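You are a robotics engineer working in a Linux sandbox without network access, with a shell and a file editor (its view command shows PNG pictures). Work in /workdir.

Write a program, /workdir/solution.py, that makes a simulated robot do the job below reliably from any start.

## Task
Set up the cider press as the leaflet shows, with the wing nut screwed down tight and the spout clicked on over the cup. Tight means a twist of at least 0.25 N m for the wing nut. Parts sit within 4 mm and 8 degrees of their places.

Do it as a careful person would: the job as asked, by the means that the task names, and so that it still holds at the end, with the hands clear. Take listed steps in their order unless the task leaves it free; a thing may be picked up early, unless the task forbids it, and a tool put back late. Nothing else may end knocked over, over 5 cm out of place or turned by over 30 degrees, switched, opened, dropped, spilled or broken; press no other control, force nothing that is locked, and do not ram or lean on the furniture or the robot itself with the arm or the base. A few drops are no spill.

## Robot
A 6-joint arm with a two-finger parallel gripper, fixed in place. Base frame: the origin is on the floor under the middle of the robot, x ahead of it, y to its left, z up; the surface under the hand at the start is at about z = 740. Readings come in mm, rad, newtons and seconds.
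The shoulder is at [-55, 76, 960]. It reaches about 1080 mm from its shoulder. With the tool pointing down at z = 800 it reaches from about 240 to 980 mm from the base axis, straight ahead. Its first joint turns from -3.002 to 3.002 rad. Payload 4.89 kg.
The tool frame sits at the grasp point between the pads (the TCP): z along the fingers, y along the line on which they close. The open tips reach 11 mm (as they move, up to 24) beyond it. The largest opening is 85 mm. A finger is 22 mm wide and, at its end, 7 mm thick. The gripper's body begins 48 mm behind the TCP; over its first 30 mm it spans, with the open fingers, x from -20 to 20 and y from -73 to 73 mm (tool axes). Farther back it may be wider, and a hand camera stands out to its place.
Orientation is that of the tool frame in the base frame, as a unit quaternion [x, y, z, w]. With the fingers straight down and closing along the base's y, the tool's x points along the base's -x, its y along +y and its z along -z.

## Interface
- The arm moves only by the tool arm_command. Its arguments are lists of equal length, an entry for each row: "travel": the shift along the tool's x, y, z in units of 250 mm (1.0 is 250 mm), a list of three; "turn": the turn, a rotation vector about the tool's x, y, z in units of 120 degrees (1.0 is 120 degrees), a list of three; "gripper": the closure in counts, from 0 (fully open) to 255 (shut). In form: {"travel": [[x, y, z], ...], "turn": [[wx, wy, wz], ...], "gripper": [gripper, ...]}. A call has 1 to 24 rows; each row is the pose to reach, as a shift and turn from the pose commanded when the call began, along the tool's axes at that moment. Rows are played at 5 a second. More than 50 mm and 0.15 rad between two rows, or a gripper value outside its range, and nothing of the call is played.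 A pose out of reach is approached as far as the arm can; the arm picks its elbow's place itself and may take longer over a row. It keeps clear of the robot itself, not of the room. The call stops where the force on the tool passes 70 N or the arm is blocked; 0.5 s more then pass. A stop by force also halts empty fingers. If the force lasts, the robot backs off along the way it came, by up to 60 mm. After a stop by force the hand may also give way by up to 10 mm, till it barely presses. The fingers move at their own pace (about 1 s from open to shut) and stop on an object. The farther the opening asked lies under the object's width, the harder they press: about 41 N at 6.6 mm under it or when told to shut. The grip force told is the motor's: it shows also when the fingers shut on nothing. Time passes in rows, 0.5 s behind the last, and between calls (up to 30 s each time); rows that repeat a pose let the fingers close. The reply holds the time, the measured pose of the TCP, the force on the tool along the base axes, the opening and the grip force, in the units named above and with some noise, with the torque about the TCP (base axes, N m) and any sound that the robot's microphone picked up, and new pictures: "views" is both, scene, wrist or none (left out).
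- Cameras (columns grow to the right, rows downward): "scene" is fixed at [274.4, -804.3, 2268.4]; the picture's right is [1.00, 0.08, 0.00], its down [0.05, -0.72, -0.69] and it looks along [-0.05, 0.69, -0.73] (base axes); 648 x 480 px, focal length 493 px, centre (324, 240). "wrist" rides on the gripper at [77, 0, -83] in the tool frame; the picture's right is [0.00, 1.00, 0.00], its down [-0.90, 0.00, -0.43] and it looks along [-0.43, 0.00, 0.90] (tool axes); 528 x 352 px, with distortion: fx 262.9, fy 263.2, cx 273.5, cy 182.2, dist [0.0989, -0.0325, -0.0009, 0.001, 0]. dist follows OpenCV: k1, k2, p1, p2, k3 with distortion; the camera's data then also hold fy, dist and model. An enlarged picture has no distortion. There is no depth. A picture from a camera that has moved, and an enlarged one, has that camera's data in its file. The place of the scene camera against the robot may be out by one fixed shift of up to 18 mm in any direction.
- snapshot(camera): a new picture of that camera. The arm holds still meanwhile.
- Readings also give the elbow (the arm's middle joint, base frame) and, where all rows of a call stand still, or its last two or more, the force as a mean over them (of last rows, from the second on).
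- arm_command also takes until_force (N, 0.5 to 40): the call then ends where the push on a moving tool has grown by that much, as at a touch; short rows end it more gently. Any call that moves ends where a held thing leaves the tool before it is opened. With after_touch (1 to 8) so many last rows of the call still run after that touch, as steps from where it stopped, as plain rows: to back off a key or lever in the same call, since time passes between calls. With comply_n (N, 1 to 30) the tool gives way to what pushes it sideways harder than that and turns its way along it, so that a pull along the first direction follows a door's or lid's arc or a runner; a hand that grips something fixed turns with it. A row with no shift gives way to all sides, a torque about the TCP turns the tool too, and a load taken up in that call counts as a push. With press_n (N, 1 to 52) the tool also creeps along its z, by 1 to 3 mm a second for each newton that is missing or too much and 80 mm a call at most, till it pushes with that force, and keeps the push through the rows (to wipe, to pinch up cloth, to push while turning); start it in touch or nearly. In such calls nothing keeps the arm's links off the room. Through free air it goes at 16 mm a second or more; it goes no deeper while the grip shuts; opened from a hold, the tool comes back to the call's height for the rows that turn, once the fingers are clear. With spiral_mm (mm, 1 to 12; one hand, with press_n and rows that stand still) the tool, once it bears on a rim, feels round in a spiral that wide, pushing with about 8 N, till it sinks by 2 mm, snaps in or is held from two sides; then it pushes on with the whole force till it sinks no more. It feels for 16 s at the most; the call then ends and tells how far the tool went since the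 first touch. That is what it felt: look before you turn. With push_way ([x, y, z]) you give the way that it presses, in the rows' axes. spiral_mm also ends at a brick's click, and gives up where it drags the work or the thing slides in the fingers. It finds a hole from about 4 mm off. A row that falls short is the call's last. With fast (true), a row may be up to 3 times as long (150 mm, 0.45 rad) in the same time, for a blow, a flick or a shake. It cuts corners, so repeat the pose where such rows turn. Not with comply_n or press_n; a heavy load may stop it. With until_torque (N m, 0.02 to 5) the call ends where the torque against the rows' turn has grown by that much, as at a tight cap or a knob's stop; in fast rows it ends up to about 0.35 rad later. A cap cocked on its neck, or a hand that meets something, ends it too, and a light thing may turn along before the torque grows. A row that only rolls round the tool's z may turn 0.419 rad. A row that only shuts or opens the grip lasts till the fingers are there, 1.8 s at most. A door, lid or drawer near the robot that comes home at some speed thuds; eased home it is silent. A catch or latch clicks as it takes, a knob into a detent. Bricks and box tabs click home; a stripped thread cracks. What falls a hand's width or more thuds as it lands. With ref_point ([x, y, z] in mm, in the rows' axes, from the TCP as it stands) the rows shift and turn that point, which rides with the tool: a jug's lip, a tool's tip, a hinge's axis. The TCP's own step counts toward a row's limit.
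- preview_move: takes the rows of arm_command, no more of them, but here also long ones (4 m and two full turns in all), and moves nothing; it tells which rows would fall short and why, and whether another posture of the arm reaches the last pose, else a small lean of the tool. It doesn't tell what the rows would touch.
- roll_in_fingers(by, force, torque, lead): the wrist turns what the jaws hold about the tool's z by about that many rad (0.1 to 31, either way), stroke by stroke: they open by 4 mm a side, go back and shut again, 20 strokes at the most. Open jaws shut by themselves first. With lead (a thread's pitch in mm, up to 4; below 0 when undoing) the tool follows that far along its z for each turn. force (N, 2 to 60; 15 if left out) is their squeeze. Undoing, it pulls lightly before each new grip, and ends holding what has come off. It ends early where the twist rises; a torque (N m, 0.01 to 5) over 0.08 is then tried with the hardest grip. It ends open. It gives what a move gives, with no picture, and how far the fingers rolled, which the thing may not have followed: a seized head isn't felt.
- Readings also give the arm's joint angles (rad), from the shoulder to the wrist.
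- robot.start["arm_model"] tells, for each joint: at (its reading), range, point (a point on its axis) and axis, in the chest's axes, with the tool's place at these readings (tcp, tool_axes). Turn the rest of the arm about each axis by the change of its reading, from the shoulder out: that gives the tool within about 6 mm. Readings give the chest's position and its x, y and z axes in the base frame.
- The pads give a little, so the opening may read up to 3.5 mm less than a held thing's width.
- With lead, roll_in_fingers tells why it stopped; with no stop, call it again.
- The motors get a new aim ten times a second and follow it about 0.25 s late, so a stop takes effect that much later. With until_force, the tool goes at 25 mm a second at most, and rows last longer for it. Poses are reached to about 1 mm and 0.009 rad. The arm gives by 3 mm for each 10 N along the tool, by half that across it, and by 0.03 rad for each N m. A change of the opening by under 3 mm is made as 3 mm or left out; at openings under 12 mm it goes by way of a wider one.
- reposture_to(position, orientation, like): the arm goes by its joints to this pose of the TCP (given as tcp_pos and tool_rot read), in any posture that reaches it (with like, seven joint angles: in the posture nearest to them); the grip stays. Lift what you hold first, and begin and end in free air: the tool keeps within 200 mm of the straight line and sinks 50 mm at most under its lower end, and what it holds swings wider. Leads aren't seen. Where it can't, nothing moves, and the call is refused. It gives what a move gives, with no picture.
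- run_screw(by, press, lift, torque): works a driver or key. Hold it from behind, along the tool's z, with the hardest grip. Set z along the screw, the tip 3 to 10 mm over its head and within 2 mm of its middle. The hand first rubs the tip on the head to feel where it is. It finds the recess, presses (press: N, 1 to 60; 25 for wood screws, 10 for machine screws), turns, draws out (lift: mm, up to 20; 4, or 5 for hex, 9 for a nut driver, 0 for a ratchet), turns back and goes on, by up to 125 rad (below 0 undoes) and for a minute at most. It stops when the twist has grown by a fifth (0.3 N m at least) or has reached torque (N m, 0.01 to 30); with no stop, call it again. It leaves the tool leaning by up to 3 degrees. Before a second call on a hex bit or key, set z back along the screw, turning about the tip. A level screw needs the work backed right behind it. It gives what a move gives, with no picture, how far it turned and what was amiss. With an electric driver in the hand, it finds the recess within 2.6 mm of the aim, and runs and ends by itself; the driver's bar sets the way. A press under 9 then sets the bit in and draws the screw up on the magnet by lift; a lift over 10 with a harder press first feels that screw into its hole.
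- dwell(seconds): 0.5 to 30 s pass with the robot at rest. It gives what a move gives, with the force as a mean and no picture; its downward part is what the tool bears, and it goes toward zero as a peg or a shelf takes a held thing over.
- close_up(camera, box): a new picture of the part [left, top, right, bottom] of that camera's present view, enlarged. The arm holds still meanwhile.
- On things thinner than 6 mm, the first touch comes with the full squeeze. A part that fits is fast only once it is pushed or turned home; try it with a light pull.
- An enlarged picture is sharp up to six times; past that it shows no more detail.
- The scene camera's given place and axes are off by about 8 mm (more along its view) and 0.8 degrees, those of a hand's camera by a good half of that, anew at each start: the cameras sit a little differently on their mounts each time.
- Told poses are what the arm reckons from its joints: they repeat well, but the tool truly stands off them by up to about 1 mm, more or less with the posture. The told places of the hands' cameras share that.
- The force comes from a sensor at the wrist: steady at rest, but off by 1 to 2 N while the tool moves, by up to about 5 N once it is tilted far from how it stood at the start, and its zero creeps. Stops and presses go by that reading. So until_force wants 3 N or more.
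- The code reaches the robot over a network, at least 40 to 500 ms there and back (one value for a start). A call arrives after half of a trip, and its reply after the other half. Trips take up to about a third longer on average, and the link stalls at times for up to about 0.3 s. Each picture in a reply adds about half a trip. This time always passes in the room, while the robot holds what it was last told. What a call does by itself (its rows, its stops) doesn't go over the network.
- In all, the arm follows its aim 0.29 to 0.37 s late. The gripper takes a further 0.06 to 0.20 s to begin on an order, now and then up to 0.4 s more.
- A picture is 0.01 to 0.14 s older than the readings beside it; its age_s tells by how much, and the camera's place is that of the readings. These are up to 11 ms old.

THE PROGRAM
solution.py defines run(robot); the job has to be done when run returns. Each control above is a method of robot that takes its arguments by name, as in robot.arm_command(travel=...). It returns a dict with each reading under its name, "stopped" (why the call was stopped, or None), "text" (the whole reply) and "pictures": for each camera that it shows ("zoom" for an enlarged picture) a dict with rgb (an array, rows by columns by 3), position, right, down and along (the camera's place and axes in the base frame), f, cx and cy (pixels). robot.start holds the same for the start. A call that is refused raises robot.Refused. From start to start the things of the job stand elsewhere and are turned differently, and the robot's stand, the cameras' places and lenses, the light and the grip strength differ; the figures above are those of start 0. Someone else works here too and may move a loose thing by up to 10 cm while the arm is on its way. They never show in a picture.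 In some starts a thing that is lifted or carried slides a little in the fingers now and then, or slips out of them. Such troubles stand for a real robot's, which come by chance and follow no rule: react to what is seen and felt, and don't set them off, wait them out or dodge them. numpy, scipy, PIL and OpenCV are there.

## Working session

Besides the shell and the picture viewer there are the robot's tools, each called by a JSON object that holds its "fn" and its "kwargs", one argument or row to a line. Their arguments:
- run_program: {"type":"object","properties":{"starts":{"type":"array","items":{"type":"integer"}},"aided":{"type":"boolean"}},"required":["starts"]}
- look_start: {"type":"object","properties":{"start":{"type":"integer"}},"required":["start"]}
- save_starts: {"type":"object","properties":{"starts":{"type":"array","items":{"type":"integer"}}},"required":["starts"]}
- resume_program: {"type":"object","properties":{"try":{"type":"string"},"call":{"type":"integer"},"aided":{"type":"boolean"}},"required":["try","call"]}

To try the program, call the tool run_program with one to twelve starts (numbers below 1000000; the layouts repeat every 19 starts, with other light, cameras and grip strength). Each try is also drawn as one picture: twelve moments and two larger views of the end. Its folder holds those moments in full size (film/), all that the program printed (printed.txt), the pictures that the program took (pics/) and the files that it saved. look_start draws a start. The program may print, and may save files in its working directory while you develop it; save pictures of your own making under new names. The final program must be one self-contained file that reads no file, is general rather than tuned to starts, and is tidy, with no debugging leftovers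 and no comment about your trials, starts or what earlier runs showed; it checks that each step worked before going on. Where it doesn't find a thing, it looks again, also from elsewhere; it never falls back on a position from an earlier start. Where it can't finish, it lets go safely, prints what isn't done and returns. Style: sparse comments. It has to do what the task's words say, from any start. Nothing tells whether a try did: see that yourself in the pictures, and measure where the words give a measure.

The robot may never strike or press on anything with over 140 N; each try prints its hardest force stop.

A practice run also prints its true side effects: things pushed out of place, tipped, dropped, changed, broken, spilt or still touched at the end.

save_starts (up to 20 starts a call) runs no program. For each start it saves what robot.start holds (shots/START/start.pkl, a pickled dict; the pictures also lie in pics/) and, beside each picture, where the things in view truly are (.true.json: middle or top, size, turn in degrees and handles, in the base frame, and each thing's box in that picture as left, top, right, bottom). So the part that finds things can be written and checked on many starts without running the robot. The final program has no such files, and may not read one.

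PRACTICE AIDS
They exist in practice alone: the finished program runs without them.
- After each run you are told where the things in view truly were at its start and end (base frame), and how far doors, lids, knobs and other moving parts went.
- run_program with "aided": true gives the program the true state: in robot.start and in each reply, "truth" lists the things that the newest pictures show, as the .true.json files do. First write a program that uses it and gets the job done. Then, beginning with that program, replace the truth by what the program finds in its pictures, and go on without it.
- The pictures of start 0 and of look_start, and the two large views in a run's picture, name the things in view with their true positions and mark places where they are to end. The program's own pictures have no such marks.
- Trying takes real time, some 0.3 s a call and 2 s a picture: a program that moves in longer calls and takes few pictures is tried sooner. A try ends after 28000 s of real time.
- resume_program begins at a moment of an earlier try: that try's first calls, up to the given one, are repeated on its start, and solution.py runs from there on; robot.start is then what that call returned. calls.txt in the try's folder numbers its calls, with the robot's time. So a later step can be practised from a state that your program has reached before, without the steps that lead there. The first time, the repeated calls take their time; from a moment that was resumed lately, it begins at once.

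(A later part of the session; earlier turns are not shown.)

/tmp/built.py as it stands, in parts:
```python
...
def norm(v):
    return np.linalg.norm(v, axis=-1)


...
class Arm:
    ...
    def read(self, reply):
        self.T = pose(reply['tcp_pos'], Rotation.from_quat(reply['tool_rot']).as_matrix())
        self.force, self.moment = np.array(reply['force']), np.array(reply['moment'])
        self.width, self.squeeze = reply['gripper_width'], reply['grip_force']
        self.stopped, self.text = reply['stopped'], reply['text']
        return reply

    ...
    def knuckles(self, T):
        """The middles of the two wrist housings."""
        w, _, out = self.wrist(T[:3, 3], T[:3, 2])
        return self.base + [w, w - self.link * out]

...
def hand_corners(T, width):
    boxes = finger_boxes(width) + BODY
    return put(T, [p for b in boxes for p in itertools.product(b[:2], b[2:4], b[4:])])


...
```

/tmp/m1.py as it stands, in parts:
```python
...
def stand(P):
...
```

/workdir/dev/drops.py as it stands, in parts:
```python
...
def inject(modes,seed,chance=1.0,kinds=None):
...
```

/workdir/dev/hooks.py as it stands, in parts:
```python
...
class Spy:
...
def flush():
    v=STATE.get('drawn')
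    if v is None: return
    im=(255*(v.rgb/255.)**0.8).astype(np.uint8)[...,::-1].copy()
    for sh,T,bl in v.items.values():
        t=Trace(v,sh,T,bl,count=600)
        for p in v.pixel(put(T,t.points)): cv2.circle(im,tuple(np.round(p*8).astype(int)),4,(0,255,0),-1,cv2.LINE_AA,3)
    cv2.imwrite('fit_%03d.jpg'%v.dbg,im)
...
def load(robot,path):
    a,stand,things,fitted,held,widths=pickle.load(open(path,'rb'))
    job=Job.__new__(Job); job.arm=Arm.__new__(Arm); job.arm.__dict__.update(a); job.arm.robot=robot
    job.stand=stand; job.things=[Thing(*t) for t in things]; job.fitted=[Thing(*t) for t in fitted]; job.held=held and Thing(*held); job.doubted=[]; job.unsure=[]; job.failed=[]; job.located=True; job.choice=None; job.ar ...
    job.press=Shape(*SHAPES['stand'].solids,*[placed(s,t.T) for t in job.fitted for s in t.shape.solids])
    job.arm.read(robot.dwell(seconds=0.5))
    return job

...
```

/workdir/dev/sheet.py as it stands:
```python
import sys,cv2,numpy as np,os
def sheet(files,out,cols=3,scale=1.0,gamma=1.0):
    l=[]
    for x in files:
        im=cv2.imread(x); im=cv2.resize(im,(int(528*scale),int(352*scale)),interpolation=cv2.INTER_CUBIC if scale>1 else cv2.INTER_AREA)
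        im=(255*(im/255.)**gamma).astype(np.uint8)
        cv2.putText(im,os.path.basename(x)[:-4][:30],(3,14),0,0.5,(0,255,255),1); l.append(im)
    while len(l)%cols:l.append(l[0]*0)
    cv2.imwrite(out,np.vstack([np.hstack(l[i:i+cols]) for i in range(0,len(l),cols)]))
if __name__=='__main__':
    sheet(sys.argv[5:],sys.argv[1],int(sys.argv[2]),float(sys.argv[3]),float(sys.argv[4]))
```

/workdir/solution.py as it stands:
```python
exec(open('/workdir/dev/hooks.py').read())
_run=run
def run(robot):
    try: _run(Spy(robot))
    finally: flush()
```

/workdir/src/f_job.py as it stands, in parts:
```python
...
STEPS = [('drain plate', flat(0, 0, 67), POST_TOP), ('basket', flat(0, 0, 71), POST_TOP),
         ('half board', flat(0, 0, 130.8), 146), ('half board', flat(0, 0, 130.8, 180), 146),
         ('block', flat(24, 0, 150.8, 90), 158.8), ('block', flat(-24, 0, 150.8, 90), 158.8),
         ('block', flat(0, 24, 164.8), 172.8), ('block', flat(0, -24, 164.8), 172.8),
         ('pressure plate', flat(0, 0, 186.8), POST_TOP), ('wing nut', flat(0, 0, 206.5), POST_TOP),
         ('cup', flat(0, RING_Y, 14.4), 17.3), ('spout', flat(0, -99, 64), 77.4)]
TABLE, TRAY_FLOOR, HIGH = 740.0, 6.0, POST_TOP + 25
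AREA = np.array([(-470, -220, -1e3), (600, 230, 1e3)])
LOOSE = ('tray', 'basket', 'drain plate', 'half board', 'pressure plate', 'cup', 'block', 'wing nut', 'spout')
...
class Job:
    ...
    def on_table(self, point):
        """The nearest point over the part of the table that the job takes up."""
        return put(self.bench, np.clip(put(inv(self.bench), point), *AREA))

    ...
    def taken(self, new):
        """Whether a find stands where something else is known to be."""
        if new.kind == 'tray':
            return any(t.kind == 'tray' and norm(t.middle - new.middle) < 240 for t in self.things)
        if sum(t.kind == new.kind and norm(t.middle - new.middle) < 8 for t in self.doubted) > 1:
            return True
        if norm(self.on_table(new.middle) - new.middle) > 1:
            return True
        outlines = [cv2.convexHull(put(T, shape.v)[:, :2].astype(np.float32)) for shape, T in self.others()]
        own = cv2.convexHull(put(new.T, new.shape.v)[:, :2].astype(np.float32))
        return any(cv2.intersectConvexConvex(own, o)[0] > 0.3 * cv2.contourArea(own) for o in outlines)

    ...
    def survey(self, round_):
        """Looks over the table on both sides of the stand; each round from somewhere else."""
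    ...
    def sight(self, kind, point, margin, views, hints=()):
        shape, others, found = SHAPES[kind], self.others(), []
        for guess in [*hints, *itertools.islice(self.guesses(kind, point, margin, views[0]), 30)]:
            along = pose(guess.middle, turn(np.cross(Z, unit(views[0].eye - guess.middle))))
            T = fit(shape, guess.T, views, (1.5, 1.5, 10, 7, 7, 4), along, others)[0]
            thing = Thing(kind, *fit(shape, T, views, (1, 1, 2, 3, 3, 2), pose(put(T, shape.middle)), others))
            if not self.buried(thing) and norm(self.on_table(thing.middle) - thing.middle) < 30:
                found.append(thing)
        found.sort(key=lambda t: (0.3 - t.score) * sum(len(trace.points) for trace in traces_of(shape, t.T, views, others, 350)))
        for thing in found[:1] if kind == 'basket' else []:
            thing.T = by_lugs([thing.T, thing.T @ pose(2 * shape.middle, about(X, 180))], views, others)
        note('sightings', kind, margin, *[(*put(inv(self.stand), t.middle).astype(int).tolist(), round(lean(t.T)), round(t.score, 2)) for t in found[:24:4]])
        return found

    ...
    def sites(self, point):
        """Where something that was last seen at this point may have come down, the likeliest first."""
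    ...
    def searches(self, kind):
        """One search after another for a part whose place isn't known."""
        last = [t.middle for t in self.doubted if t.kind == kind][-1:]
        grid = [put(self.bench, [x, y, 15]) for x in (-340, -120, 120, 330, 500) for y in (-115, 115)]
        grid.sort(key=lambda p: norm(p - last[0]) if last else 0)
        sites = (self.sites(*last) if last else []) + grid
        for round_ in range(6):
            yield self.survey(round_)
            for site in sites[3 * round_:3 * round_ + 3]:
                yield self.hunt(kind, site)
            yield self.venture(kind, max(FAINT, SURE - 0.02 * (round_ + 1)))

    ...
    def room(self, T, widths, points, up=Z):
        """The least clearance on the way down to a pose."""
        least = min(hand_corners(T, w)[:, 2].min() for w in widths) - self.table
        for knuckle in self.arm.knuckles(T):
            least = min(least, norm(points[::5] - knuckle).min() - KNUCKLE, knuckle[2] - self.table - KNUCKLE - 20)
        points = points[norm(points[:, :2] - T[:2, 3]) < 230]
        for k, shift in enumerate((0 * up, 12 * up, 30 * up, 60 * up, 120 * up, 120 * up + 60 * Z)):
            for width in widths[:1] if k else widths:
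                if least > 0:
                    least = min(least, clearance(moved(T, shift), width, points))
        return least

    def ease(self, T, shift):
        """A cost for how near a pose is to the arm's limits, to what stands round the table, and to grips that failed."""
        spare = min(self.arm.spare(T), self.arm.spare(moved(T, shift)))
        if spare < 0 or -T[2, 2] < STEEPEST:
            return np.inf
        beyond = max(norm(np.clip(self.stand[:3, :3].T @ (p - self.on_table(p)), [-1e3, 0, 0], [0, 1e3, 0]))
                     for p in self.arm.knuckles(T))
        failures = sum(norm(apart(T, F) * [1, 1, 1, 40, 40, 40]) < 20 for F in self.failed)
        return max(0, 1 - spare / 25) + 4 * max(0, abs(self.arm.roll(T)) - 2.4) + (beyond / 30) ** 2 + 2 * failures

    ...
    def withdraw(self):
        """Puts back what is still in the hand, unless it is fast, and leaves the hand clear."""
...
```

View /tmp/s.png

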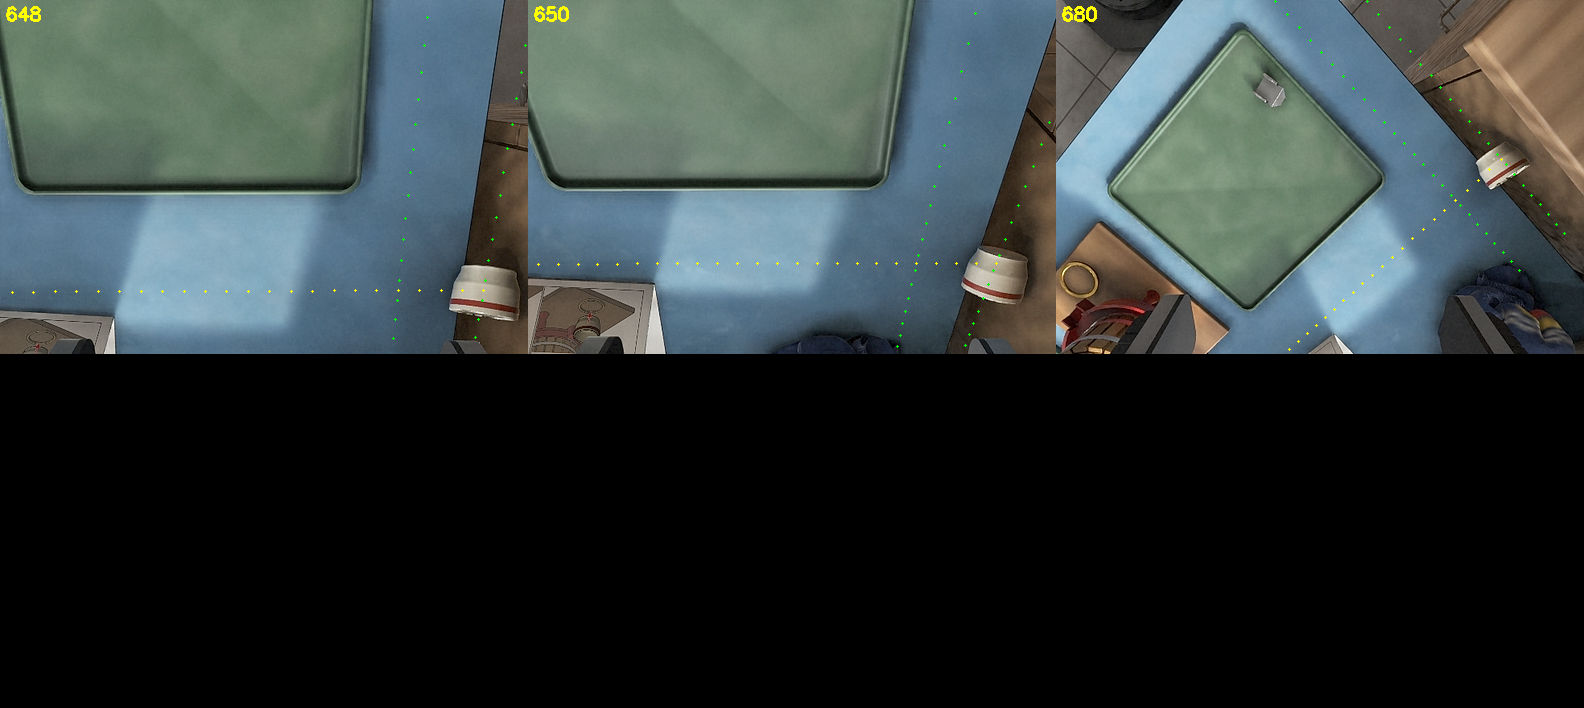

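```bash
cd /workdir; python3 - <<'E'
p='/workdir/src/f_job.py'; s=open(p).read()
def rep(a,b,n=1):
    global s
    assert s.count(a)==n,(a,s.count(a))
    s=s.replace(a,b)
rep("AREA = np.array([(-470, -220, -1e3), (600, 230, 1e3)])","AREA = np.array([(-530, -220, -1e3), (530, 230, 1e3)])")
rep("norm(self.on_table(thing.middle) - thing.middle) < 30:","norm(self.on_table(thing.middle) - thing.middle) < 15:")
rep("if norm(self.on_table(new.middle) - new.middle) > 1:","if norm(self.on_table(new.middle) - new.middle) > 15:")
rep("for x in (-340, -120, 120, 330, 500) for y in (-115, 115)]","for x in (-400, -150, 150, 400) for y in (-115, 115)]")
rep('''        beyond = max(norm(np.clip(self.stand[:3, :3].T @ (p - self.on_table(p)), [-1e3, 0, 0], [0, 1e3, 0]))
                     for p in self.arm.knuckles(T))
''','''        x, y, _ = put(inv(self.bench), self.arm.knuckles(T)).T
        beyond = np.hypot(np.maximum(0, AREA[0, 0] + KNUCKLE - x), np.maximum(0, y - AREA[1, 1])).max()
''')
rep('''        least = min(hand_corners(T, w)[:, 2].min() for w in widths) - self.table
''','''        corners = np.vstack([hand_corners(T, w) for w in widths])
        least = min(corners[:, 2].min() - self.table, put(inv(self.bench), corners)[:, 0].min() - AREA[0, 0] + 22)
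''')
rep('''        for round_ in range(6):
            yield self.survey(round_)
            for site in sites[3 * round_:3 * round_ + 3]:
''','''        for round_ in range(6):
            yield self.survey(round_)
            for site in (2 * sites)[4 * round_:4 * round_ + 4]:
''')
open(p,'w').write(s)
E
cat > dev/driver_drops.py <<'E'
exec(open('/workdir/dev/hooks.py').read())
exec(open('/workdir/dev/drops.py').read())
inject('P',11,0.3)
_run=run
def run(robot):
    try: _run(Spy(robot))
    finally: flush()
E
cat > /tmp/res.py <<'E'
exec(open('/workdir/dev/hooks.py').read())
def run(robot):
    job=load(Spy(robot),'/workdir/runs/034_start79/s10.pkl')
    try:
        for step in STEPS[10:]: job.step(*step)
        print('done'); job.withdraw()
    finally: flush()
E
cp /tmp/res.py solution.py; grep "CHECKPOINT s10" runs/034_start79/notes.txt
```

```text
[529 p104] CHECKPOINT s10
```

{"fn": "resume_program", "kwargs": {
  "try": "034_start79",
  "call": 529
}}

```text
start 79: the program ran to its end; ended at 1737 s after 255 calls; force stops 0; side effects: none; picture: runs/035_start79/film.png
truly, at the start (base frame, mm): cider press stand middle [755.0, 246.0, 852.0], turned -45.0 degrees; drain plate middle [562.0, 343.0, 756.0], turned -45.0 degrees; apple pulp basket middle [554.0, 511.0, 783.0], turned -45.0 degrees; half board middle [959.0, 157.0, 760.0], turned -45.0 degrees; half board middle [1055.0, 61.0, 760.0], turned -45.0 degrees; press block middle [832.0, 92.0, 757.0], turned 45.0 degrees; press block middle [866.0, 58.0, 757.0], turned 45.0 degrees; press block middle [899.0, 24.0, 757.0], turned 45.0 degrees; press block middle [933.0, -10.0, 757.0], turned 45.0 degrees; pressure plate middle [1013.0, -26.0, 756.0], turned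 -45.0 degrees; cider cup middle [670.0, 423.0, 766.0], turned -45.0 degrees; wing nut middle [899.0, -127.0, 757.0], turned -11.0 degrees; juice spout middle [435.0, 473.0, 758.0], turned 145.0 degrees; painted tray middle [554.0, 433.0, 747.0], turned -45.0 degrees
truly, at the end (base frame, mm): cider press stand middle [755.0, 246.0, 852.0], turned -45.0 degrees; drain plate middle [779.0, 270.0, 818.0], turned -44.0 degrees; apple pulp basket middle [779.0, 270.0, 849.0], turned -45.0 degrees; half board middle [757.0, 249.0, 885.0], turned 135.0 degrees; half board middle [802.0, 292.0, 885.0], turned -45.0 degrees; press block middle [797.0, 287.0, 916.0], turned -44.0 degrees; press block middle [763.0, 254.0, 916.0], turned -45.0 degrees; press block middle [763.0, 288.0, 902.0], turned 45.0 degrees; press block middle [796.0, 254.0, 902.0], turned 45.0 degrees; pressure plate middle [780.0, 271.0, 937.0], turned 1.0 degrees; cider cup middle [692.0, 184.0, 774.0], turned -79.0 degrees; wing nut middle [779.0, 270.0, 961.0], turned -14.0 degrees; juice spout middle [710.0, 200.0, 816.0], turned -45.0 degrees; painted tray middle [943.0, 45.0, 747.0], turned -45.0 degrees; painted tray middle [554.0, 434.0, 747.0], turned -45.0 degrees
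[11 p4] EXAMINED cup [-203.   61.   36.] 76 0.35
[50 p20] EXAMINED cup [-168.  187.   30.] 59 0.31
[64 p26] EXAMINED cup [ -64. -131.   32.] 77 0.43
[71 p29] EXAMINED cup [  -8. -133.   26.] 163 0.34
[86 p35] EXAMINED cup [-534.  175.   25.] 65 0.57
[87 p35] PLAN ASIDE cup 4.08 2221 (np.float64(53.58851788229995), 6)
[90 p36] PLAN ASIDE cup 4.26 2175 (np.float64(54.18208795353479), 5)
[99 p37] SLIP cup [-535.  174.   64.]
[116 p43] EXAMINED cup [-514.  158.   19.] 0 0.78
[126 p45] MISSED 70.7 0.1 [ 0.2  0.6 -0.2] [ 0.02  0.09 25.94]
[135 p48] EXAMINED cup [-514.  158.   19.] 0 0.83
[145 p50] MISSED 70.7 0.1 [ 1.   1.1 -0.1] [-0.02  0.08 26.04]
[154 p53] EXAMINED cup [-514.  158.   20.] 0 0.84
[170 p56] ASKEW cup
[185 p59] EXAMINED cup [-273.   10.   26.] 0 0.84
done
```

```bash
cd /workdir; cp dev/driver_drops.py solution.py
```

```text
(no output)
```

{"fn": "run_program", "kwargs": {
  "starts": [0,1,2,3,4,5]
}}

```text
start 0: the program ran to its end; ended at 1048 s after 326 calls; force stops 0; side effects: none; picture: runs/036_start0/film.png
truly, at the start (base frame, mm): cider press stand middle [614.0, 317.0, 852.0], turned -45.0 degrees; drain plate middle [421.0, 414.0, 756.0], turned -45.0 degrees; apple pulp basket middle [412.0, 582.0, 783.0], turned -45.0 degrees; half board middle [818.0, 228.0, 760.0], turned -45.0 degrees; half board middle [914.0, 132.0, 760.0], turned -45.0 degrees; press block middle [690.0, 163.0, 757.0], turned 45.0 degrees; press block middle [724.0, 129.0, 757.0], turned 45.0 degrees; press block middle [746.0, 50.0, 757.0], turned -24.0 degrees; press block middle [815.0, 141.0, 757.0], turned 147.0 degrees; pressure plate middle [872.0, 45.0, 756.0], turned -45.0 degrees; cider cup middle [552.0, 511.0, 766.0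], turned 120.0 degrees; wing nut middle [822.0, -89.0, 754.0], turned -3.0 degrees; juice spout middle [270.0, 487.0, 758.0], turned 22.0 degrees; painted tray middle [412.0, 504.0, 747.0], turned -45.0 degrees; coffee jug middle [337.0, 973.0, 975.0], turned 45.0 degrees
truly, at the end (base frame, mm): cider press stand middle [614.0, 317.0, 852.0], turned -45.0 degrees; drain plate middle [638.0, 341.0, 818.0], turned -45.0 degrees; apple pulp basket middle [566.0, 709.0, 777.0], turned -160.0 degrees; half board middle [818.0, 228.0, 760.0], turned -45.0 degrees; half board middle [914.0, 132.0, 760.0], turned -45.0 degrees; press block middle [690.0, 163.0, 757.0], turned 45.0 degrees; press block middle [724.0, 129.0, 757.0], turned 45.0 degrees; press block middle [746.0, 50.0, 757.0], turned -24.0 degrees; press block middle [815.0, 141.0, 757.0], turned 147.0 degrees; pressure plate middle [872.0, 45.0, 756.0], turned -45.0 degrees; cider cup middle [562.0, 504.0, 766.0], turned 118.0 degrees; wing nut middle [822.0, -89.0, 754.0], turned -3.0 degrees; painted tray middle [801.0, 115.0, 747.0], turned -45.0 degrees
truly, parts that move: radio tuning knob turns from 0 (shut) to 270 (open) degrees: 0 at the start, 0 to 0 on the way, 0 at the end
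[69 p18] DROP P basket [-71.   3. 286.]
[137 p43] VENTURE 0
[177 p59] VENTURE 0
[217 p75] VENTURE 0
[255 p89] VENTURE 0
[296 p105] VENTURE 0
[324 p115] VENTURE 0
[325 p115] TRACE Traceback (most recent call last):
  File "/workdir/src/f_jo
Stopped: the basket was not found. Not done: basket, half board, half board, block, block, block, block, pressure plate, wing nut, cup, spout

start 1: the program ran to its end; ended at 183 s after 80 calls; force stops 0; side effects: none; picture: runs/036_start1/film.png
truly, at the start (base frame, mm): cider press stand middle [649.0, 282.0, 852.0], turned -45.0 degrees; drain plate middle [423.0, 379.0, 756.0], turned -52.0 degrees; apple pulp basket middle [435.0, 547.0, 783.0], turned -52.0 degrees; half board middle [853.0, 193.0, 760.0], turned -45.0 degrees; half board middle [949.0, 97.0, 760.0], turned -45.0 degrees; press block middle [725.0, 127.0, 757.0], turned 45.0 degrees; press block middle [729.0, 84.0, 757.0], turned -132.0 degrees; press block middle [813.0, 81.0, 757.0], turned -152.0 degrees; press block middle [827.0, 26.0, 757.0], turned 45.0 degrees; pressure plate middle [907.0, 9.0, 756.0], turned -45.0 degrees; cider cup middle [544.0, 473.0, 766.0], turned 115.0 degrees; wing nut middle [708.0, -16.0, 754.0], turned -33.0 degrees; juice spout middle [352.0, 471.0, 758.0], turned -135.0 degrees
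truly, at the end (base frame, mm): cider press stand middle [594.0, 270.0, 852.0], turned -45.0 degrees; drain plate middle [554.0, 320.0, 834.0], turned -178.0 degrees; apple pulp basket middle [435.0, 547.0, 783.0], turned -52.0 degrees; half board middle [853.0, 193.0, 760.0], turned -45.0 degrees; half board middle [949.0, 97.0, 760.0], turned -45.0 degrees; press block middle [725.0, 127.0, 757.0], turned 45.0 degrees; press block middle [729.0, 84.0, 757.0], turned -132.0 degrees; press block middle [813.0, 81.0, 757.0], turned -152.0 degrees; press block middle [827.0, 26.0, 757.0], turned 45.0 degrees; pressure plate middle [907.0, 9.0, 756.0], turned -45.0 degrees; cider cup middle [544.0, 473.0, 766.0], turned 115.0 degrees; wing nut middle [708.0, -16.0, 754.0], turned -33.0 degrees; juice spout middle [352.0, 471.0, 758.0], turned -135.0 degrees; painted tray middle [425.0, 470.0, 747.0], turned -52.0 degrees
[59 p20] DROP P drain plate [-33. -13. 258.]
[78 p26] EXAMINED drain plate [-63. -27.  94.] 165 0.77
[79 p26] PLAN ASIDE drain plate inf 0 None
[79 p26] TRACE Traceback (most recent call last):
  File "/workdir/src/f_jo
Stopped: there is no way to grip the drain plate. Not done: drain plate, basket, half board, half board, block, block, block, block, pressure plate, wing nut, cup, spout

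start 2: the program ran to its end; ended at 1646 s after 638 calls; force stops 0; side effects: none; picture: runs/036_start2/film.png
truly, at the start (base frame, mm): cider press stand middle [649.0, 352.0, 852.0], turned -45.0 degrees; drain plate middle [456.0, 449.0, 756.0], turned -45.0 degrees; apple pulp basket middle [447.0, 617.0, 783.0], turned -45.0 degrees; half board middle [853.0, 264.0, 760.0], turned -45.0 degrees; half board middle [949.0, 167.0, 760.0], turned -45.0 degrees; press block middle [725.0, 198.0, 757.0], turned 45.0 degrees; press block middle [759.0, 164.0, 757.0], turned 45.0 degrees; press block middle [968.0, 38.0, 751.0], turned 33.0 degrees; press block middle [835.0, 115.0, 757.0], turned 56.0 degrees; pressure plate middle [907.0, 80.0, 756.0], turned -45.0 degrees; cider cup middle [564.0, 529.0, 766.0], turned -45.0 degrees; wing nut middle [815.0, -56.0, 756.0], turned -160.0 degrees; juice spout middle [370.0, 553.0, 758.0], turned 132.0 degrees
truly, at the end (base frame, mm): cider press stand middle [649.0, 352.0, 852.0], turned -45.0 degrees; drain plate middle [674.0, 377.0, 818.0], turned -45.0 degrees; apple pulp basket middle [674.0, 376.0, 849.0], turned -45.0 degrees; half board middle [695.0, 398.0, 885.0], turned -45.0 degrees; half board middle [652.0, 355.0, 885.0], turned 135.0 degrees; press block middle [657.0, 394.0, 902.0], turned 44.0 degrees; press block middle [691.0, 393.0, 916.0], turned -46.0 degrees; press block middle [657.0, 361.0, 916.0], turned 134.0 degrees; press block middle [691.0, 360.0, 902.0], turned -135.0 degrees; pressure plate middle [674.0, 377.0, 937.0], turned 7.0 degrees; cider cup middle [587.0, 290.0, 774.0], turned -75.0 degrees; wing nut middle [673.0, 376.0, 961.0], turned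 163.0 degrees; juice spout middle [604.0, 307.0, 816.0], turned -45.0 degrees; painted tray middle [837.0, 151.0, 747.0], turned -45.0 degrees; painted tray middle [448.0, 540.0, 747.0], turned -45.0 degrees
[257 p61] DROP P block [ 98. -20. 259.]
[277 p67] EXAMINED block [ 206. -100.   15.] 89 0.66
[278 p67] PLAN ASIDE block 2.64 1356 (np.float64(82.3), 1)
[282 p68] PLAN ASIDE block 2.63 1431 (np.float64(82.3), 10)
[305 p72] EXAMINED block [ 212. -101.   17.] 1 0.77
[345 p79] SLIP pressure plate [220. -26. 258.]
[361 p85] EXAMINED pressure plate [257. -30.  16.] 1 0.73
[575 p115] DROP P spout [-86. -98. 260.]
[595 p121] EXAMINED spout [ -98. -101.   23.] 33 0.74
The cider press is set up.

start 3: the program ran to its end; ended at 1843 s after 826 calls; force stops 0; side effects: none; picture: runs/036_start3/film.png
truly, at the start (base frame, mm): cider press stand middle [755.0, 246.0, 852.0], turned -45.0 degrees; drain plate middle [562.0, 343.0, 756.0], turned -45.0 degrees; apple pulp basket middle [553.0, 511.0, 783.0], turned -45.0 degrees; half board middle [959.0, 158.0, 760.0], turned -45.0 degrees; half board middle [1055.0, 61.0, 760.0], turned -45.0 degrees; press block middle [832.0, 92.0, 757.0], turned 45.0 degrees; press block middle [865.0, 58.0, 757.0], turned 45.0 degrees; press block middle [899.0, 24.0, 757.0], turned 45.0 degrees; press block middle [933.0, -10.0, 757.0], turned 45.0 degrees; pressure plate middle [1013.0, -26.0, 756.0], turned -45.0 degrees; cider cup middle [670.0, 423.0, 766.0], turned -45.0 degrees; wing nut middle [899.0, -127.0, 757.0], turned -11.0 degrees; juice spout middle [435.0, 473.0, 758.0], turned 145.0 degrees; painted tray middle [554.0, 434.0, 747.0], turned -45.0 degrees
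truly, at the end (base frame, mm): cider press stand middle [755.0, 246.0, 852.0], turned -45.0 degrees; drain plate middle [780.0, 270.0, 818.0], turned -45.0 degrees; apple pulp basket middle [780.0, 269.0, 849.0], turned -45.0 degrees; half board middle [758.0, 248.0, 885.0], turned 134.0 degrees; half board middle [802.0, 291.0, 885.0], turned -46.0 degrees; press block middle [763.0, 287.0, 902.0], turned 45.0 degrees; press block middle [798.0, 287.0, 916.0], turned -45.0 degrees; press block middle [764.0, 253.0, 916.0], turned 136.0 degrees; press block middle [797.0, 252.0, 902.0], turned 45.0 degrees; pressure plate middle [781.0, 270.0, 937.0], turned -91.0 degrees; cider cup middle [693.0, 183.0, 774.0], turned -1.0 degrees; wing nut middle [779.0, 270.0, 961.0], turned -13.0 degrees; juice spout middle [710.0, 200.0, 816.0], turned -46.0 degrees; painted tray middle [943.0, 45.0, 747.0], turned -45.0 degrees; painted tray middle [554.0, 433.0, 747.0], turned -45.0 degrees
[67 p18] SLIP basket [-331.   11.   83.]
[84 p24] EXAMINED basket [-315.   12.   43.] 0 0.57
[99 p26] SLIP basket [-315.   11.  286.]
[151 p45] VENTURE 0
[192 p61] VENTURE 0
[239 p80] EXAMINED basket [-140.  -16.   67.] 17 0.59
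[303 p94] PLAN ASIDE half board 0.5 1099 (np.float64(44.287190585387876), 2)
[308 p95] PLAN ASIDE half board 0.47 1125 (np.float64(44.287190585387876), 2)
[318 p96] SLIP half board [201.  42. 153.]
[335 p102] EXAMINED half board [205.  60.  20.] 1 0.75
[336 p102] PLAN ASIDE half board 0.78 1059 (np.float64(18.15), 2)
[340 p103] PLAN ASIDE half board 0.75 1134 (np.float64(18.15), 1)
[349 p104] SLIP half board [204.  60.  61.]
[366 p110] EXAMINED half board [197.  56.  20.] 1 0.77
[367 p110] PLAN ASIDE half board 0.64 1072 (np.float64(44.287190585387876), 2)
[371 p111] PLAN ASIDE half board 0.72 1126 (np.float64(44.287190585387876), 2)
[393 p115] EXAMINED half board [-215.  -93.   20.] 1 0.72
[550 p144] DROP P pressure plate [ 55. -10. 258.]
[568 p150] EXAMINED pressure plate [209. -36.  16.] 1 0.67
[748 p177] EXAMINED cup [-161.   63.   27.] 4 0.69
The cider press is set up.

start 4: the program ran to its end; ended at 248 s after 90 calls; force stops 0; side effects: none; picture: runs/036_start4/film.png
truly, at the start (base frame, mm): cider press stand middle [614.0, 317.0, 852.0], turned -45.0 degrees; drain plate middle [404.0, 413.0, 756.0], turned -41.0 degrees; apple pulp basket middle [385.0, 580.0, 783.0], turned -41.0 degrees; half board middle [818.0, 228.0, 760.0], turned -45.0 degrees; half board middle [914.0, 132.0, 760.0], turned -45.0 degrees; press block middle [689.0, 175.0, 757.0], turned -137.0 degrees; press block middle [703.0, 106.0, 757.0], turned -120.0 degrees; press block middle [817.0, -8.0, 757.0], turned 103.0 degrees; press block middle [792.0, 61.0, 757.0], turned 45.0 degrees; pressure plate middle [872.0, 45.0, 756.0], turned -45.0 degrees; cider cup middle [491.0, 504.0, 766.0], turned -41.0 degrees; wing nut middle [713.0, -34.0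, 754.0], turned 4.0 degrees; painted tray middle [390.0, 503.0, 747.0], turned -41.0 degrees; painted tray middle [801.0, 115.0, 747.0], turned -45.0 degrees
truly, at the end (base frame, mm): cider press stand middle [614.0, 317.0, 852.0], turned -45.0 degrees; drain plate middle [638.0, 341.0, 818.0], turned -43.0 degrees; apple pulp basket middle [477.0, 426.0, 810.0], turned -147.0 degrees; half board middle [818.0, 228.0, 760.0], turned -45.0 degrees; half board middle [914.0, 132.0, 760.0], turned -45.0 degrees; press block middle [689.0, 175.0, 757.0], turned -137.0 degrees; press block middle [703.0, 106.0, 757.0], turned -120.0 degrees; press block middle [817.0, -8.0, 757.0], turned 103.0 degrees; press block middle [792.0, 61.0, 757.0], turned 45.0 degrees; pressure plate middle [872.0, 45.0, 756.0], turned -45.0 degrees; cider cup middle [483.0, 519.0, 766.0], turned -47.0 degrees; wing nut middle [713.0, -34.0, 754.0], turned 4.0 degrees; juice spout middle [331.0, 490.0, 758.0], turned -180.0 degrees; painted tray middle [390.0, 503.0, 747.0], turned -41.0 degrees
[69 p18] DROP P basket [-91.  -3. 286.]
[88 p24] EXAMINED basket [-173.  -55.   70.] 99 0.58
[89 p24] PLAN ASIDE basket inf 4403 None
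[89 p24] TRACE Traceback (most recent call last):
  File "/workdir/src/f_jo
Stopped: there is no way to grip the basket. Not done: basket, half board, half board, block, block, block, block, pressure plate, wing nut, cup, spout

start 5: the program ran to its end; ended at 2656 s after 1118 calls; force stops 0; side effects: none; picture: runs/036_start5/film.png
truly, at the start (base frame, mm): cider press stand middle [684.0, 175.0, 852.0], turned -45.0 degrees; drain plate middle [471.0, 254.0, 756.0], turned -45.0 degrees; apple pulp basket middle [463.0, 422.0, 783.0], turned -45.0 degrees; half board middle [888.0, 87.0, 760.0], turned -45.0 degrees; half board middle [985.0, -9.0, 760.0], turned -45.0 degrees; press block middle [761.0, 21.0, 757.0], turned 45.0 degrees; press block middle [795.0, -13.0, 757.0], turned 45.0 degrees; press block middle [904.0, -239.0, 751.0], turned -136.0 degrees; press block middle [893.0, -13.0, 757.0], turned 131.0 degrees; pressure plate middle [943.0, -97.0, 756.0], turned -45.0 degrees; cider cup middle [585.0, 364.0, 766.0], turned 117.0 degrees; wing nut middle [989.0, -153.0, 754.0], turned 48.0 degrees; juice spout middle [359.0, 327.0, 758.0], turned -92.0 degrees; painted tray middle [463.0, 345.0, 747.0], turned -45.0 degrees; painted tray middle [872.0, -26.0, 747.0], turned -45.0 degrees
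truly, at the end (base frame, mm): cider press stand middle [684.0, 176.0, 852.0], turned -45.0 degrees; drain plate middle [709.0, 199.0, 818.0], turned -75.0 degrees; apple pulp basket middle [709.0, 199.0, 849.0], turned -45.0 degrees; half board middle [687.0, 179.0, 885.0], turned 135.0 degrees; half board middle [730.0, 221.0, 885.0], turned -45.0 degrees; press block middle [727.0, 215.0, 916.0], turned -46.0 degrees; press block middle [692.0, 217.0, 902.0], turned -136.0 degrees; press block middle [692.0, 182.0, 916.0], turned -46.0 degrees; press block middle [725.0, 182.0, 902.0], turned 44.0 degrees; pressure plate middle [709.0, 200.0, 937.0], turned 111.0 degrees; cider cup middle [621.0, 112.0, 774.0], turned 117.0 degrees; wing nut middle [708.0, 200.0, 961.0], turned -37.0 degrees; juice spout middle [639.0, 130.0, 816.0], turned -45.0 degrees; painted tray middle [463.0, 345.0, 747.0], turned -45.0 degrees; painted tray middle [872.0, -26.0, 747.0], turned -45.0 degrees
truly, parts that move: radio tuning knob turns from 0 (shut) to 270 (open) degrees: 0 at the start, 0 to 0 on the way, 0 at the end
[96 p23] DROP P half board [ 44.  33. 262.]
[115 p29] EXAMINED half board [142.   0.  44.] 149 0.4
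[122 p32] EXAMINED half board [116. -48.  18.] 139 0.37
[135 p38] EXAMINED half board [ 17.  29. 155.] 49 0.72
[136 p38] PLAN ASIDE half board 1.51 1148 (np.float64(80.5), 1)
[139 p39] PLAN ASIDE half board 1.53 1144 (np.float64(80.5), 1)
[160 p43] EXAMINED half board [-338.  -14.   20.] 0 0.78
[233 p55] DROP P block [ 33.  -2. 259.]
[281 p74] EXAMINED block [216. -26.  16.] 0 0.83
[323 p81] DROP P block [ 19. -20. 259.]
[398 p100] DROP P block [ 49.   3. 259.]
[453 p120] EXAMINED block [  76. -268.   48.] 99 0.3
[472 p127] EXAMINED block [-215. -214.   29.] 16 0.29
[486 p133] EXAMINED block [ -69. -172.   19.] 91 0.83
[487 p133] PLAN ASIDE block 2.61 1511 (np.float64(82.3), 1)
[490 p134] PLAN ASIDE block 2.62 1516 (np.float64(82.3), 1)
[512 p138] EXAMINED block [ 213. -101.   17.] 0 0.8
[559 p151] EXAMINED block [-300. -273.   39.] 94 0.34
[573 p157] EXAMINED block [-182. -212.   32.] 85 0.26
[587 p163] EXAMINED block [ 298. -185.   26.] 82 0.29
[609 p172] EXAMINED block [281.  49.  15.] 90 0.87
[610 p172] PLAN ASIDE block 5.42 1360 (np.float64(57.74861634276259), 30)
[614 p173] PLAN ASIDE block 5.43 1365 (np.float64(57.778640378791295), 30)
[636 p177] EXAMINED block [215. -95.  14.] 90 0.78
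[637 p177] PLAN ASIDE block 2.49 1223 (np.float64(82.3), 2)
[641 p178] PLAN ASIDE block 2.47 1421 (np.float64(82.3), 2)
[664 p182] EXAMINED block [ 213. -100.   16.] 1 0.72
[680 p184] DROP P block [ 31. -46. 259.]
[699 p190] EXAMINED block [  73. -129.   23.] 90 0.77
[700 p190] PLAN ASIDE block 3.8 2342 (np.float64(82.3), 28)
[704 p191] PLAN ASIDE block 3.83 2335 (np.float64(82.3), 28)
[726 p195] EXAMINED block [ 207. -107.   17.] 0 0.82
[767 p202] DROP P pressure plate [ 39.  -7. 258.]
[806 p217] EXAMINED pressure plate [177. -27.  16.] 179 0.72
[807 p217] PLAN ASIDE pressure plate 8.38 5123 (np.float64(64.92798556269386), 59)
[812 p218] PLAN ASIDE pressure plate 8.41 5362 (np.float64(65.02476611984484), 60)
[837 p222] EXAMINED pressure plate [264. -52.  16.] 0 0.82
[879 p229] DROP P wing nut [ 85. -13. 263.]
[897 p235] EXAMINED wing nut [251.  38.  20.] 0 0.75
The cider press is set up.
```

```bash
cd /workdir; sed -n '/EXAMINED basket \[-315/,/CHECKPOINT s2/p' runs/036_start3/notes.txt | grep -v "lugs" | cut -c1-190 | head -36; grep -n "^\[99\]\|^\[98\]" -A1 runs/036_start3/log.txt | cut -c1-330; python3 dev/sheet.py /tmp/s.png 1 0.9 1 runs/036_start3/exam_080.jpg runs/036_start4/exam_024.jpg runs/036_start1/exam_026.jpg
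```

```text
[84 p24] EXAMINED basket [-315.   12.   43.] 0 0.57
[85 p24] plan basket 1.01
[89 p25] refit basket 0.62 0.61 0.16 -0.58 [-0.47 -0.75  0.33]
[89 p25] plan basket 0.87
[92 p26] refit basket 0.52 0.52 0.21 -0.26 [-0.5  -0.15  0.25]
[92 p26] refit basket 0.53 0.54 0.26 -0.38 [ 0.31  0.1  -0.11]
[97 p26] gripped 15.0 24.0 [0.9 0.3 1.6] [ 0.09  0.41 -0.54]
[98 p26] lifted 15.0 23.5 [ 0.8  0.  -4.8] [-0.22 -0.03  0.05]
[99 p26] SLIP basket [-315.   11.  286.]
[102 p26] CHECKPOINT slip102
[109 p29] sightings basket 150 (-421, -51, 67, 91, 0.18) (-424, -20, 61, 89, 0.15) (-424, -26, 71, 93, 0.14) (-426, -25, 65, 84, 0.13) (-380, -13, 66, 91, 0.1) (-378, -18, 59, 84, 0.1)
[126 p36] sightings basket 150 (-421, -45, 67, 92, 0.18) (-424, -40, 61, 88, 0.16) (-425, -22, 59, 91, 0.15) (-423, -53, 67, 93, 0.13) (-377, -15, 72, 90, 0.11) (-390, -38, 72, 94, 0.11)
[134 p39] sightings basket 150 (-523, 104, 77, 101, 0.19) (-529, 121, 70, 95, 0.18) (-504, 91, 79, 88, 0.17) (-532, 128, 65, 87, 0.17) (-528, 143, 71, 88, 0.14) (-520, 111, 77, 88, 0.14)
[142 p42] sightings basket 150 (-144, -10, 47, 167, 0.3) (-20, 104, 63, 97, 0.18) (-31, 140, 58, 89, 0.18) (-29, 96, 84, 89, 0.17) (-146, 108, 72, 90, 0.17) (-55, 138, 59, 87, 0.17)
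[150 p45] sightings basket 150 (-547, -97, 65, 77, 0.25) (-526, -127, 70, 87, 0.24) (-522, -127, 81, 92, 0.21) (-526, -130, 66, 93, 0.21) (-530, -127, 62, 95, 0.19)
[151 p45] VENTURE 0
[168 p52] sightings basket 150 (-46, -109, 40, 178, 0.2) (-169, -111, 42, 3, 0.16) (-174, -179, 63, 84, 0.14) (-200, -181, 57, 87, 0.13)
[176 p55] sightings basket 150 (168, 174, 56, 91, 0.16) (186, 135, 69, 114, 0.13) (194, 158, 66, 110, 0.12) (188, 143, 64, 100, 0.13) (198, 176, 74, 87, 0.12) (263, 138, 58, 93, 0.11)
[183 p58] sightings basket 150 (135, -115, 64, 82, 0.23) (197, -129, 94, 102, 0.21) (207, -117, 67, 88, 0.2) (209, -135, 73, 112, 0.19) (206, -130, 76, 112, 0.19) (211, -117, 59, 88, 0.19)
[191 p61] sightings basket 150 (539, 72, 59, 88, 0.16) (535, 69, 61, 91, 0.15) (531, 67, 68, 85, 0.13) (515, 60, 70, 89, 0.12)
[192 p61] VENTURE 0
[209 p68] sightings basket 150 (267, -142, 62, 103, 0.2) (293, -253, 70, 87, 0.13) (518, -87, 62, 96, 0.13) (512, -96, 75, 89, 0.11) (514, -92, 72, 88, 0.09)
[216 p71] sightings basket 150 (-422, -49, 63, 90, 0.16) (-422, -22, 64, 89, 0.16) (-423, -11, 69, 91, 0.15) (-424, -25, 65, 90, 0.13) (-378, -1, 61, 93, 0.11) (-382, -37, 80, 91, 0.11)
[224 p74] sightings basket 150 (-524, 119, 81, 111, 0.16) (-518, 109, 85, 88, 0.17) (-534, 124, 62, 85, 0.17) (-531, 127, 67, 86, 0.16) (-509, 94, 70, 92, 0.16) (-511, 131, 70, 92, 0.14)
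[232 p77] sightings basket 150 (-139, -18, 68, 14, 0.41) (-29, 135, 61, 96, 0.18) (-143, 112, 66, 88, 0.17) (-119, 105, 73, 95, 0.17) (-125, 110, 60, 90, 0.16) (-149, 113, 59, 97, 0.14)
[239 p80] sightings basket 103.96 (-140, -15, 67, 17, 0.59) (-113, -35, 68, 71, 0.2) (-106, -18, 93, 90, 0.16)
[239 p80] EXAMINED basket [-140.  -16.   67.] 17 0.59
[240 p80] plan basket 1.02
[244 p81] refit basket 0.21 0.61 17.17 25.44 [  2.55  -0.75 -25.12]
[244 p81] plan basket 0.87
[246 p82] refit basket 0.18 0.5 17.25 25.61 [  0.5    0.52 -25.24]
[246 p82] refit basket 0.19 0.54 17.04 25.61 [  0.13  -0.25 -25.48]
[251 p82] gripped 15.0 24.0 [1.4 0.7 1.9] [ 0.27 -0.29 -0.38]
[252 p82] lifted 16.8 24.1 [ 1.   0.5 -3.9] [-0.07  0.41  0.03]
[255 p83] held [ 6.78 12.47  6.62] [-7.86  1.84  5.53] [0.38 0.24 0.35]
[256 p84] stand [ 0.2  -0.98 -0.1 ] -0.16 0.59
195:[98] arm_command {}
196-   clock: 225.7 | tcp_pos: [593.7, 458.3, 872.9] | tool_rot: [-0.364, 0.876, 0.12, 0.292] | force: [0.8, 0.0, -4.8] | moment: [-0.22, -0.03, 0.05] | gripper_width: 15.0 | grip_force: 23.5 | joint angles: [0.449, 0.555, 0.0, 1.937, 3.107, 1.372, -0.274] | elbow: [259.0, 103.0, 1321.1] | joints allow a turn about the tool's z 
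197:[99] arm_command {}
198-   clock: 227.7 | tcp_pos: [594.8, 458.3, 1076.5] | tool_rot: [-0.364, 0.877, 0.118, 0.291] | force: [1.1, -0.1, 0.6] | moment: [0.0, 0.16, 0.03] | gripper_width: 3.8 | grip_force: 0.0 | joint angles: [0.449, 0.246, 0.0, 1.742, 2.601, 1.375, -0.276] | elbow: [150.1, 51.0, 1371.9] | joints allow a turn about the tool's z of: 
```

View /tmp/s.png

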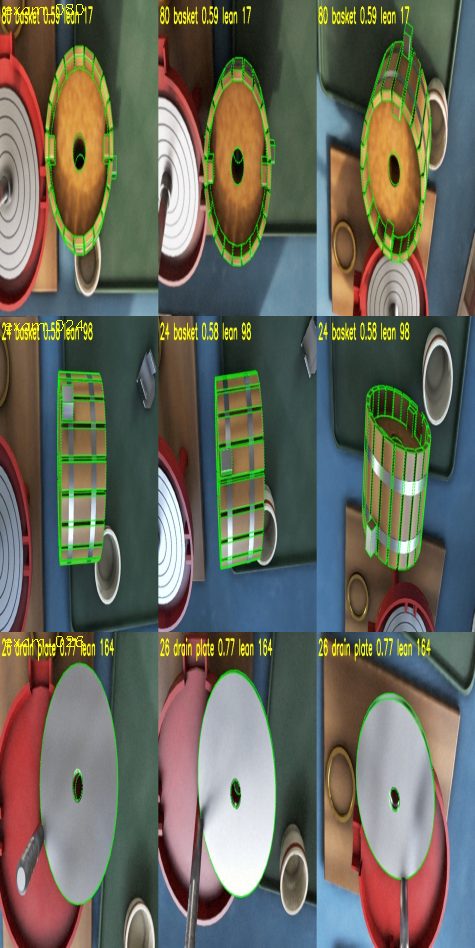

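```bash
cd /workdir; ls; ls src dev; wc -l src/*.py; ls runs | tail -20
```

```text
dev
pics
runs
shots
solution.py
src
start0
dev:
__pycache__
build.py
cam.py
common.py
driver.py
driver_drops.py
drops.py
fallback1.py
fallback2.py
heldstats.py
hooks.py
lib0.py
measure.py
offline.py
sheet.py
slips.py
src_v1
src_v2
stats.py

src:
a_geom.py
b_parts.py
c_view.py
d_fit.py
e_arm.py
e_hand.py
f_job.py
  208 src/a_geom.py
   60 src/b_parts.py
  127 src/c_view.py
  176 src/d_fit.py
  197 src/e_arm.py
  142 src/e_hand.py
  862 src/f_job.py
 1772 total
033_start70
034_start63
034_start64
034_start69
034_start71
034_start72
034_start73
034_start74
034_start75
034_start76
034_start77
034_start78
034_start79
035_start79
036_start0
036_start1
036_start2
036_start3
036_start4
036_start5
```

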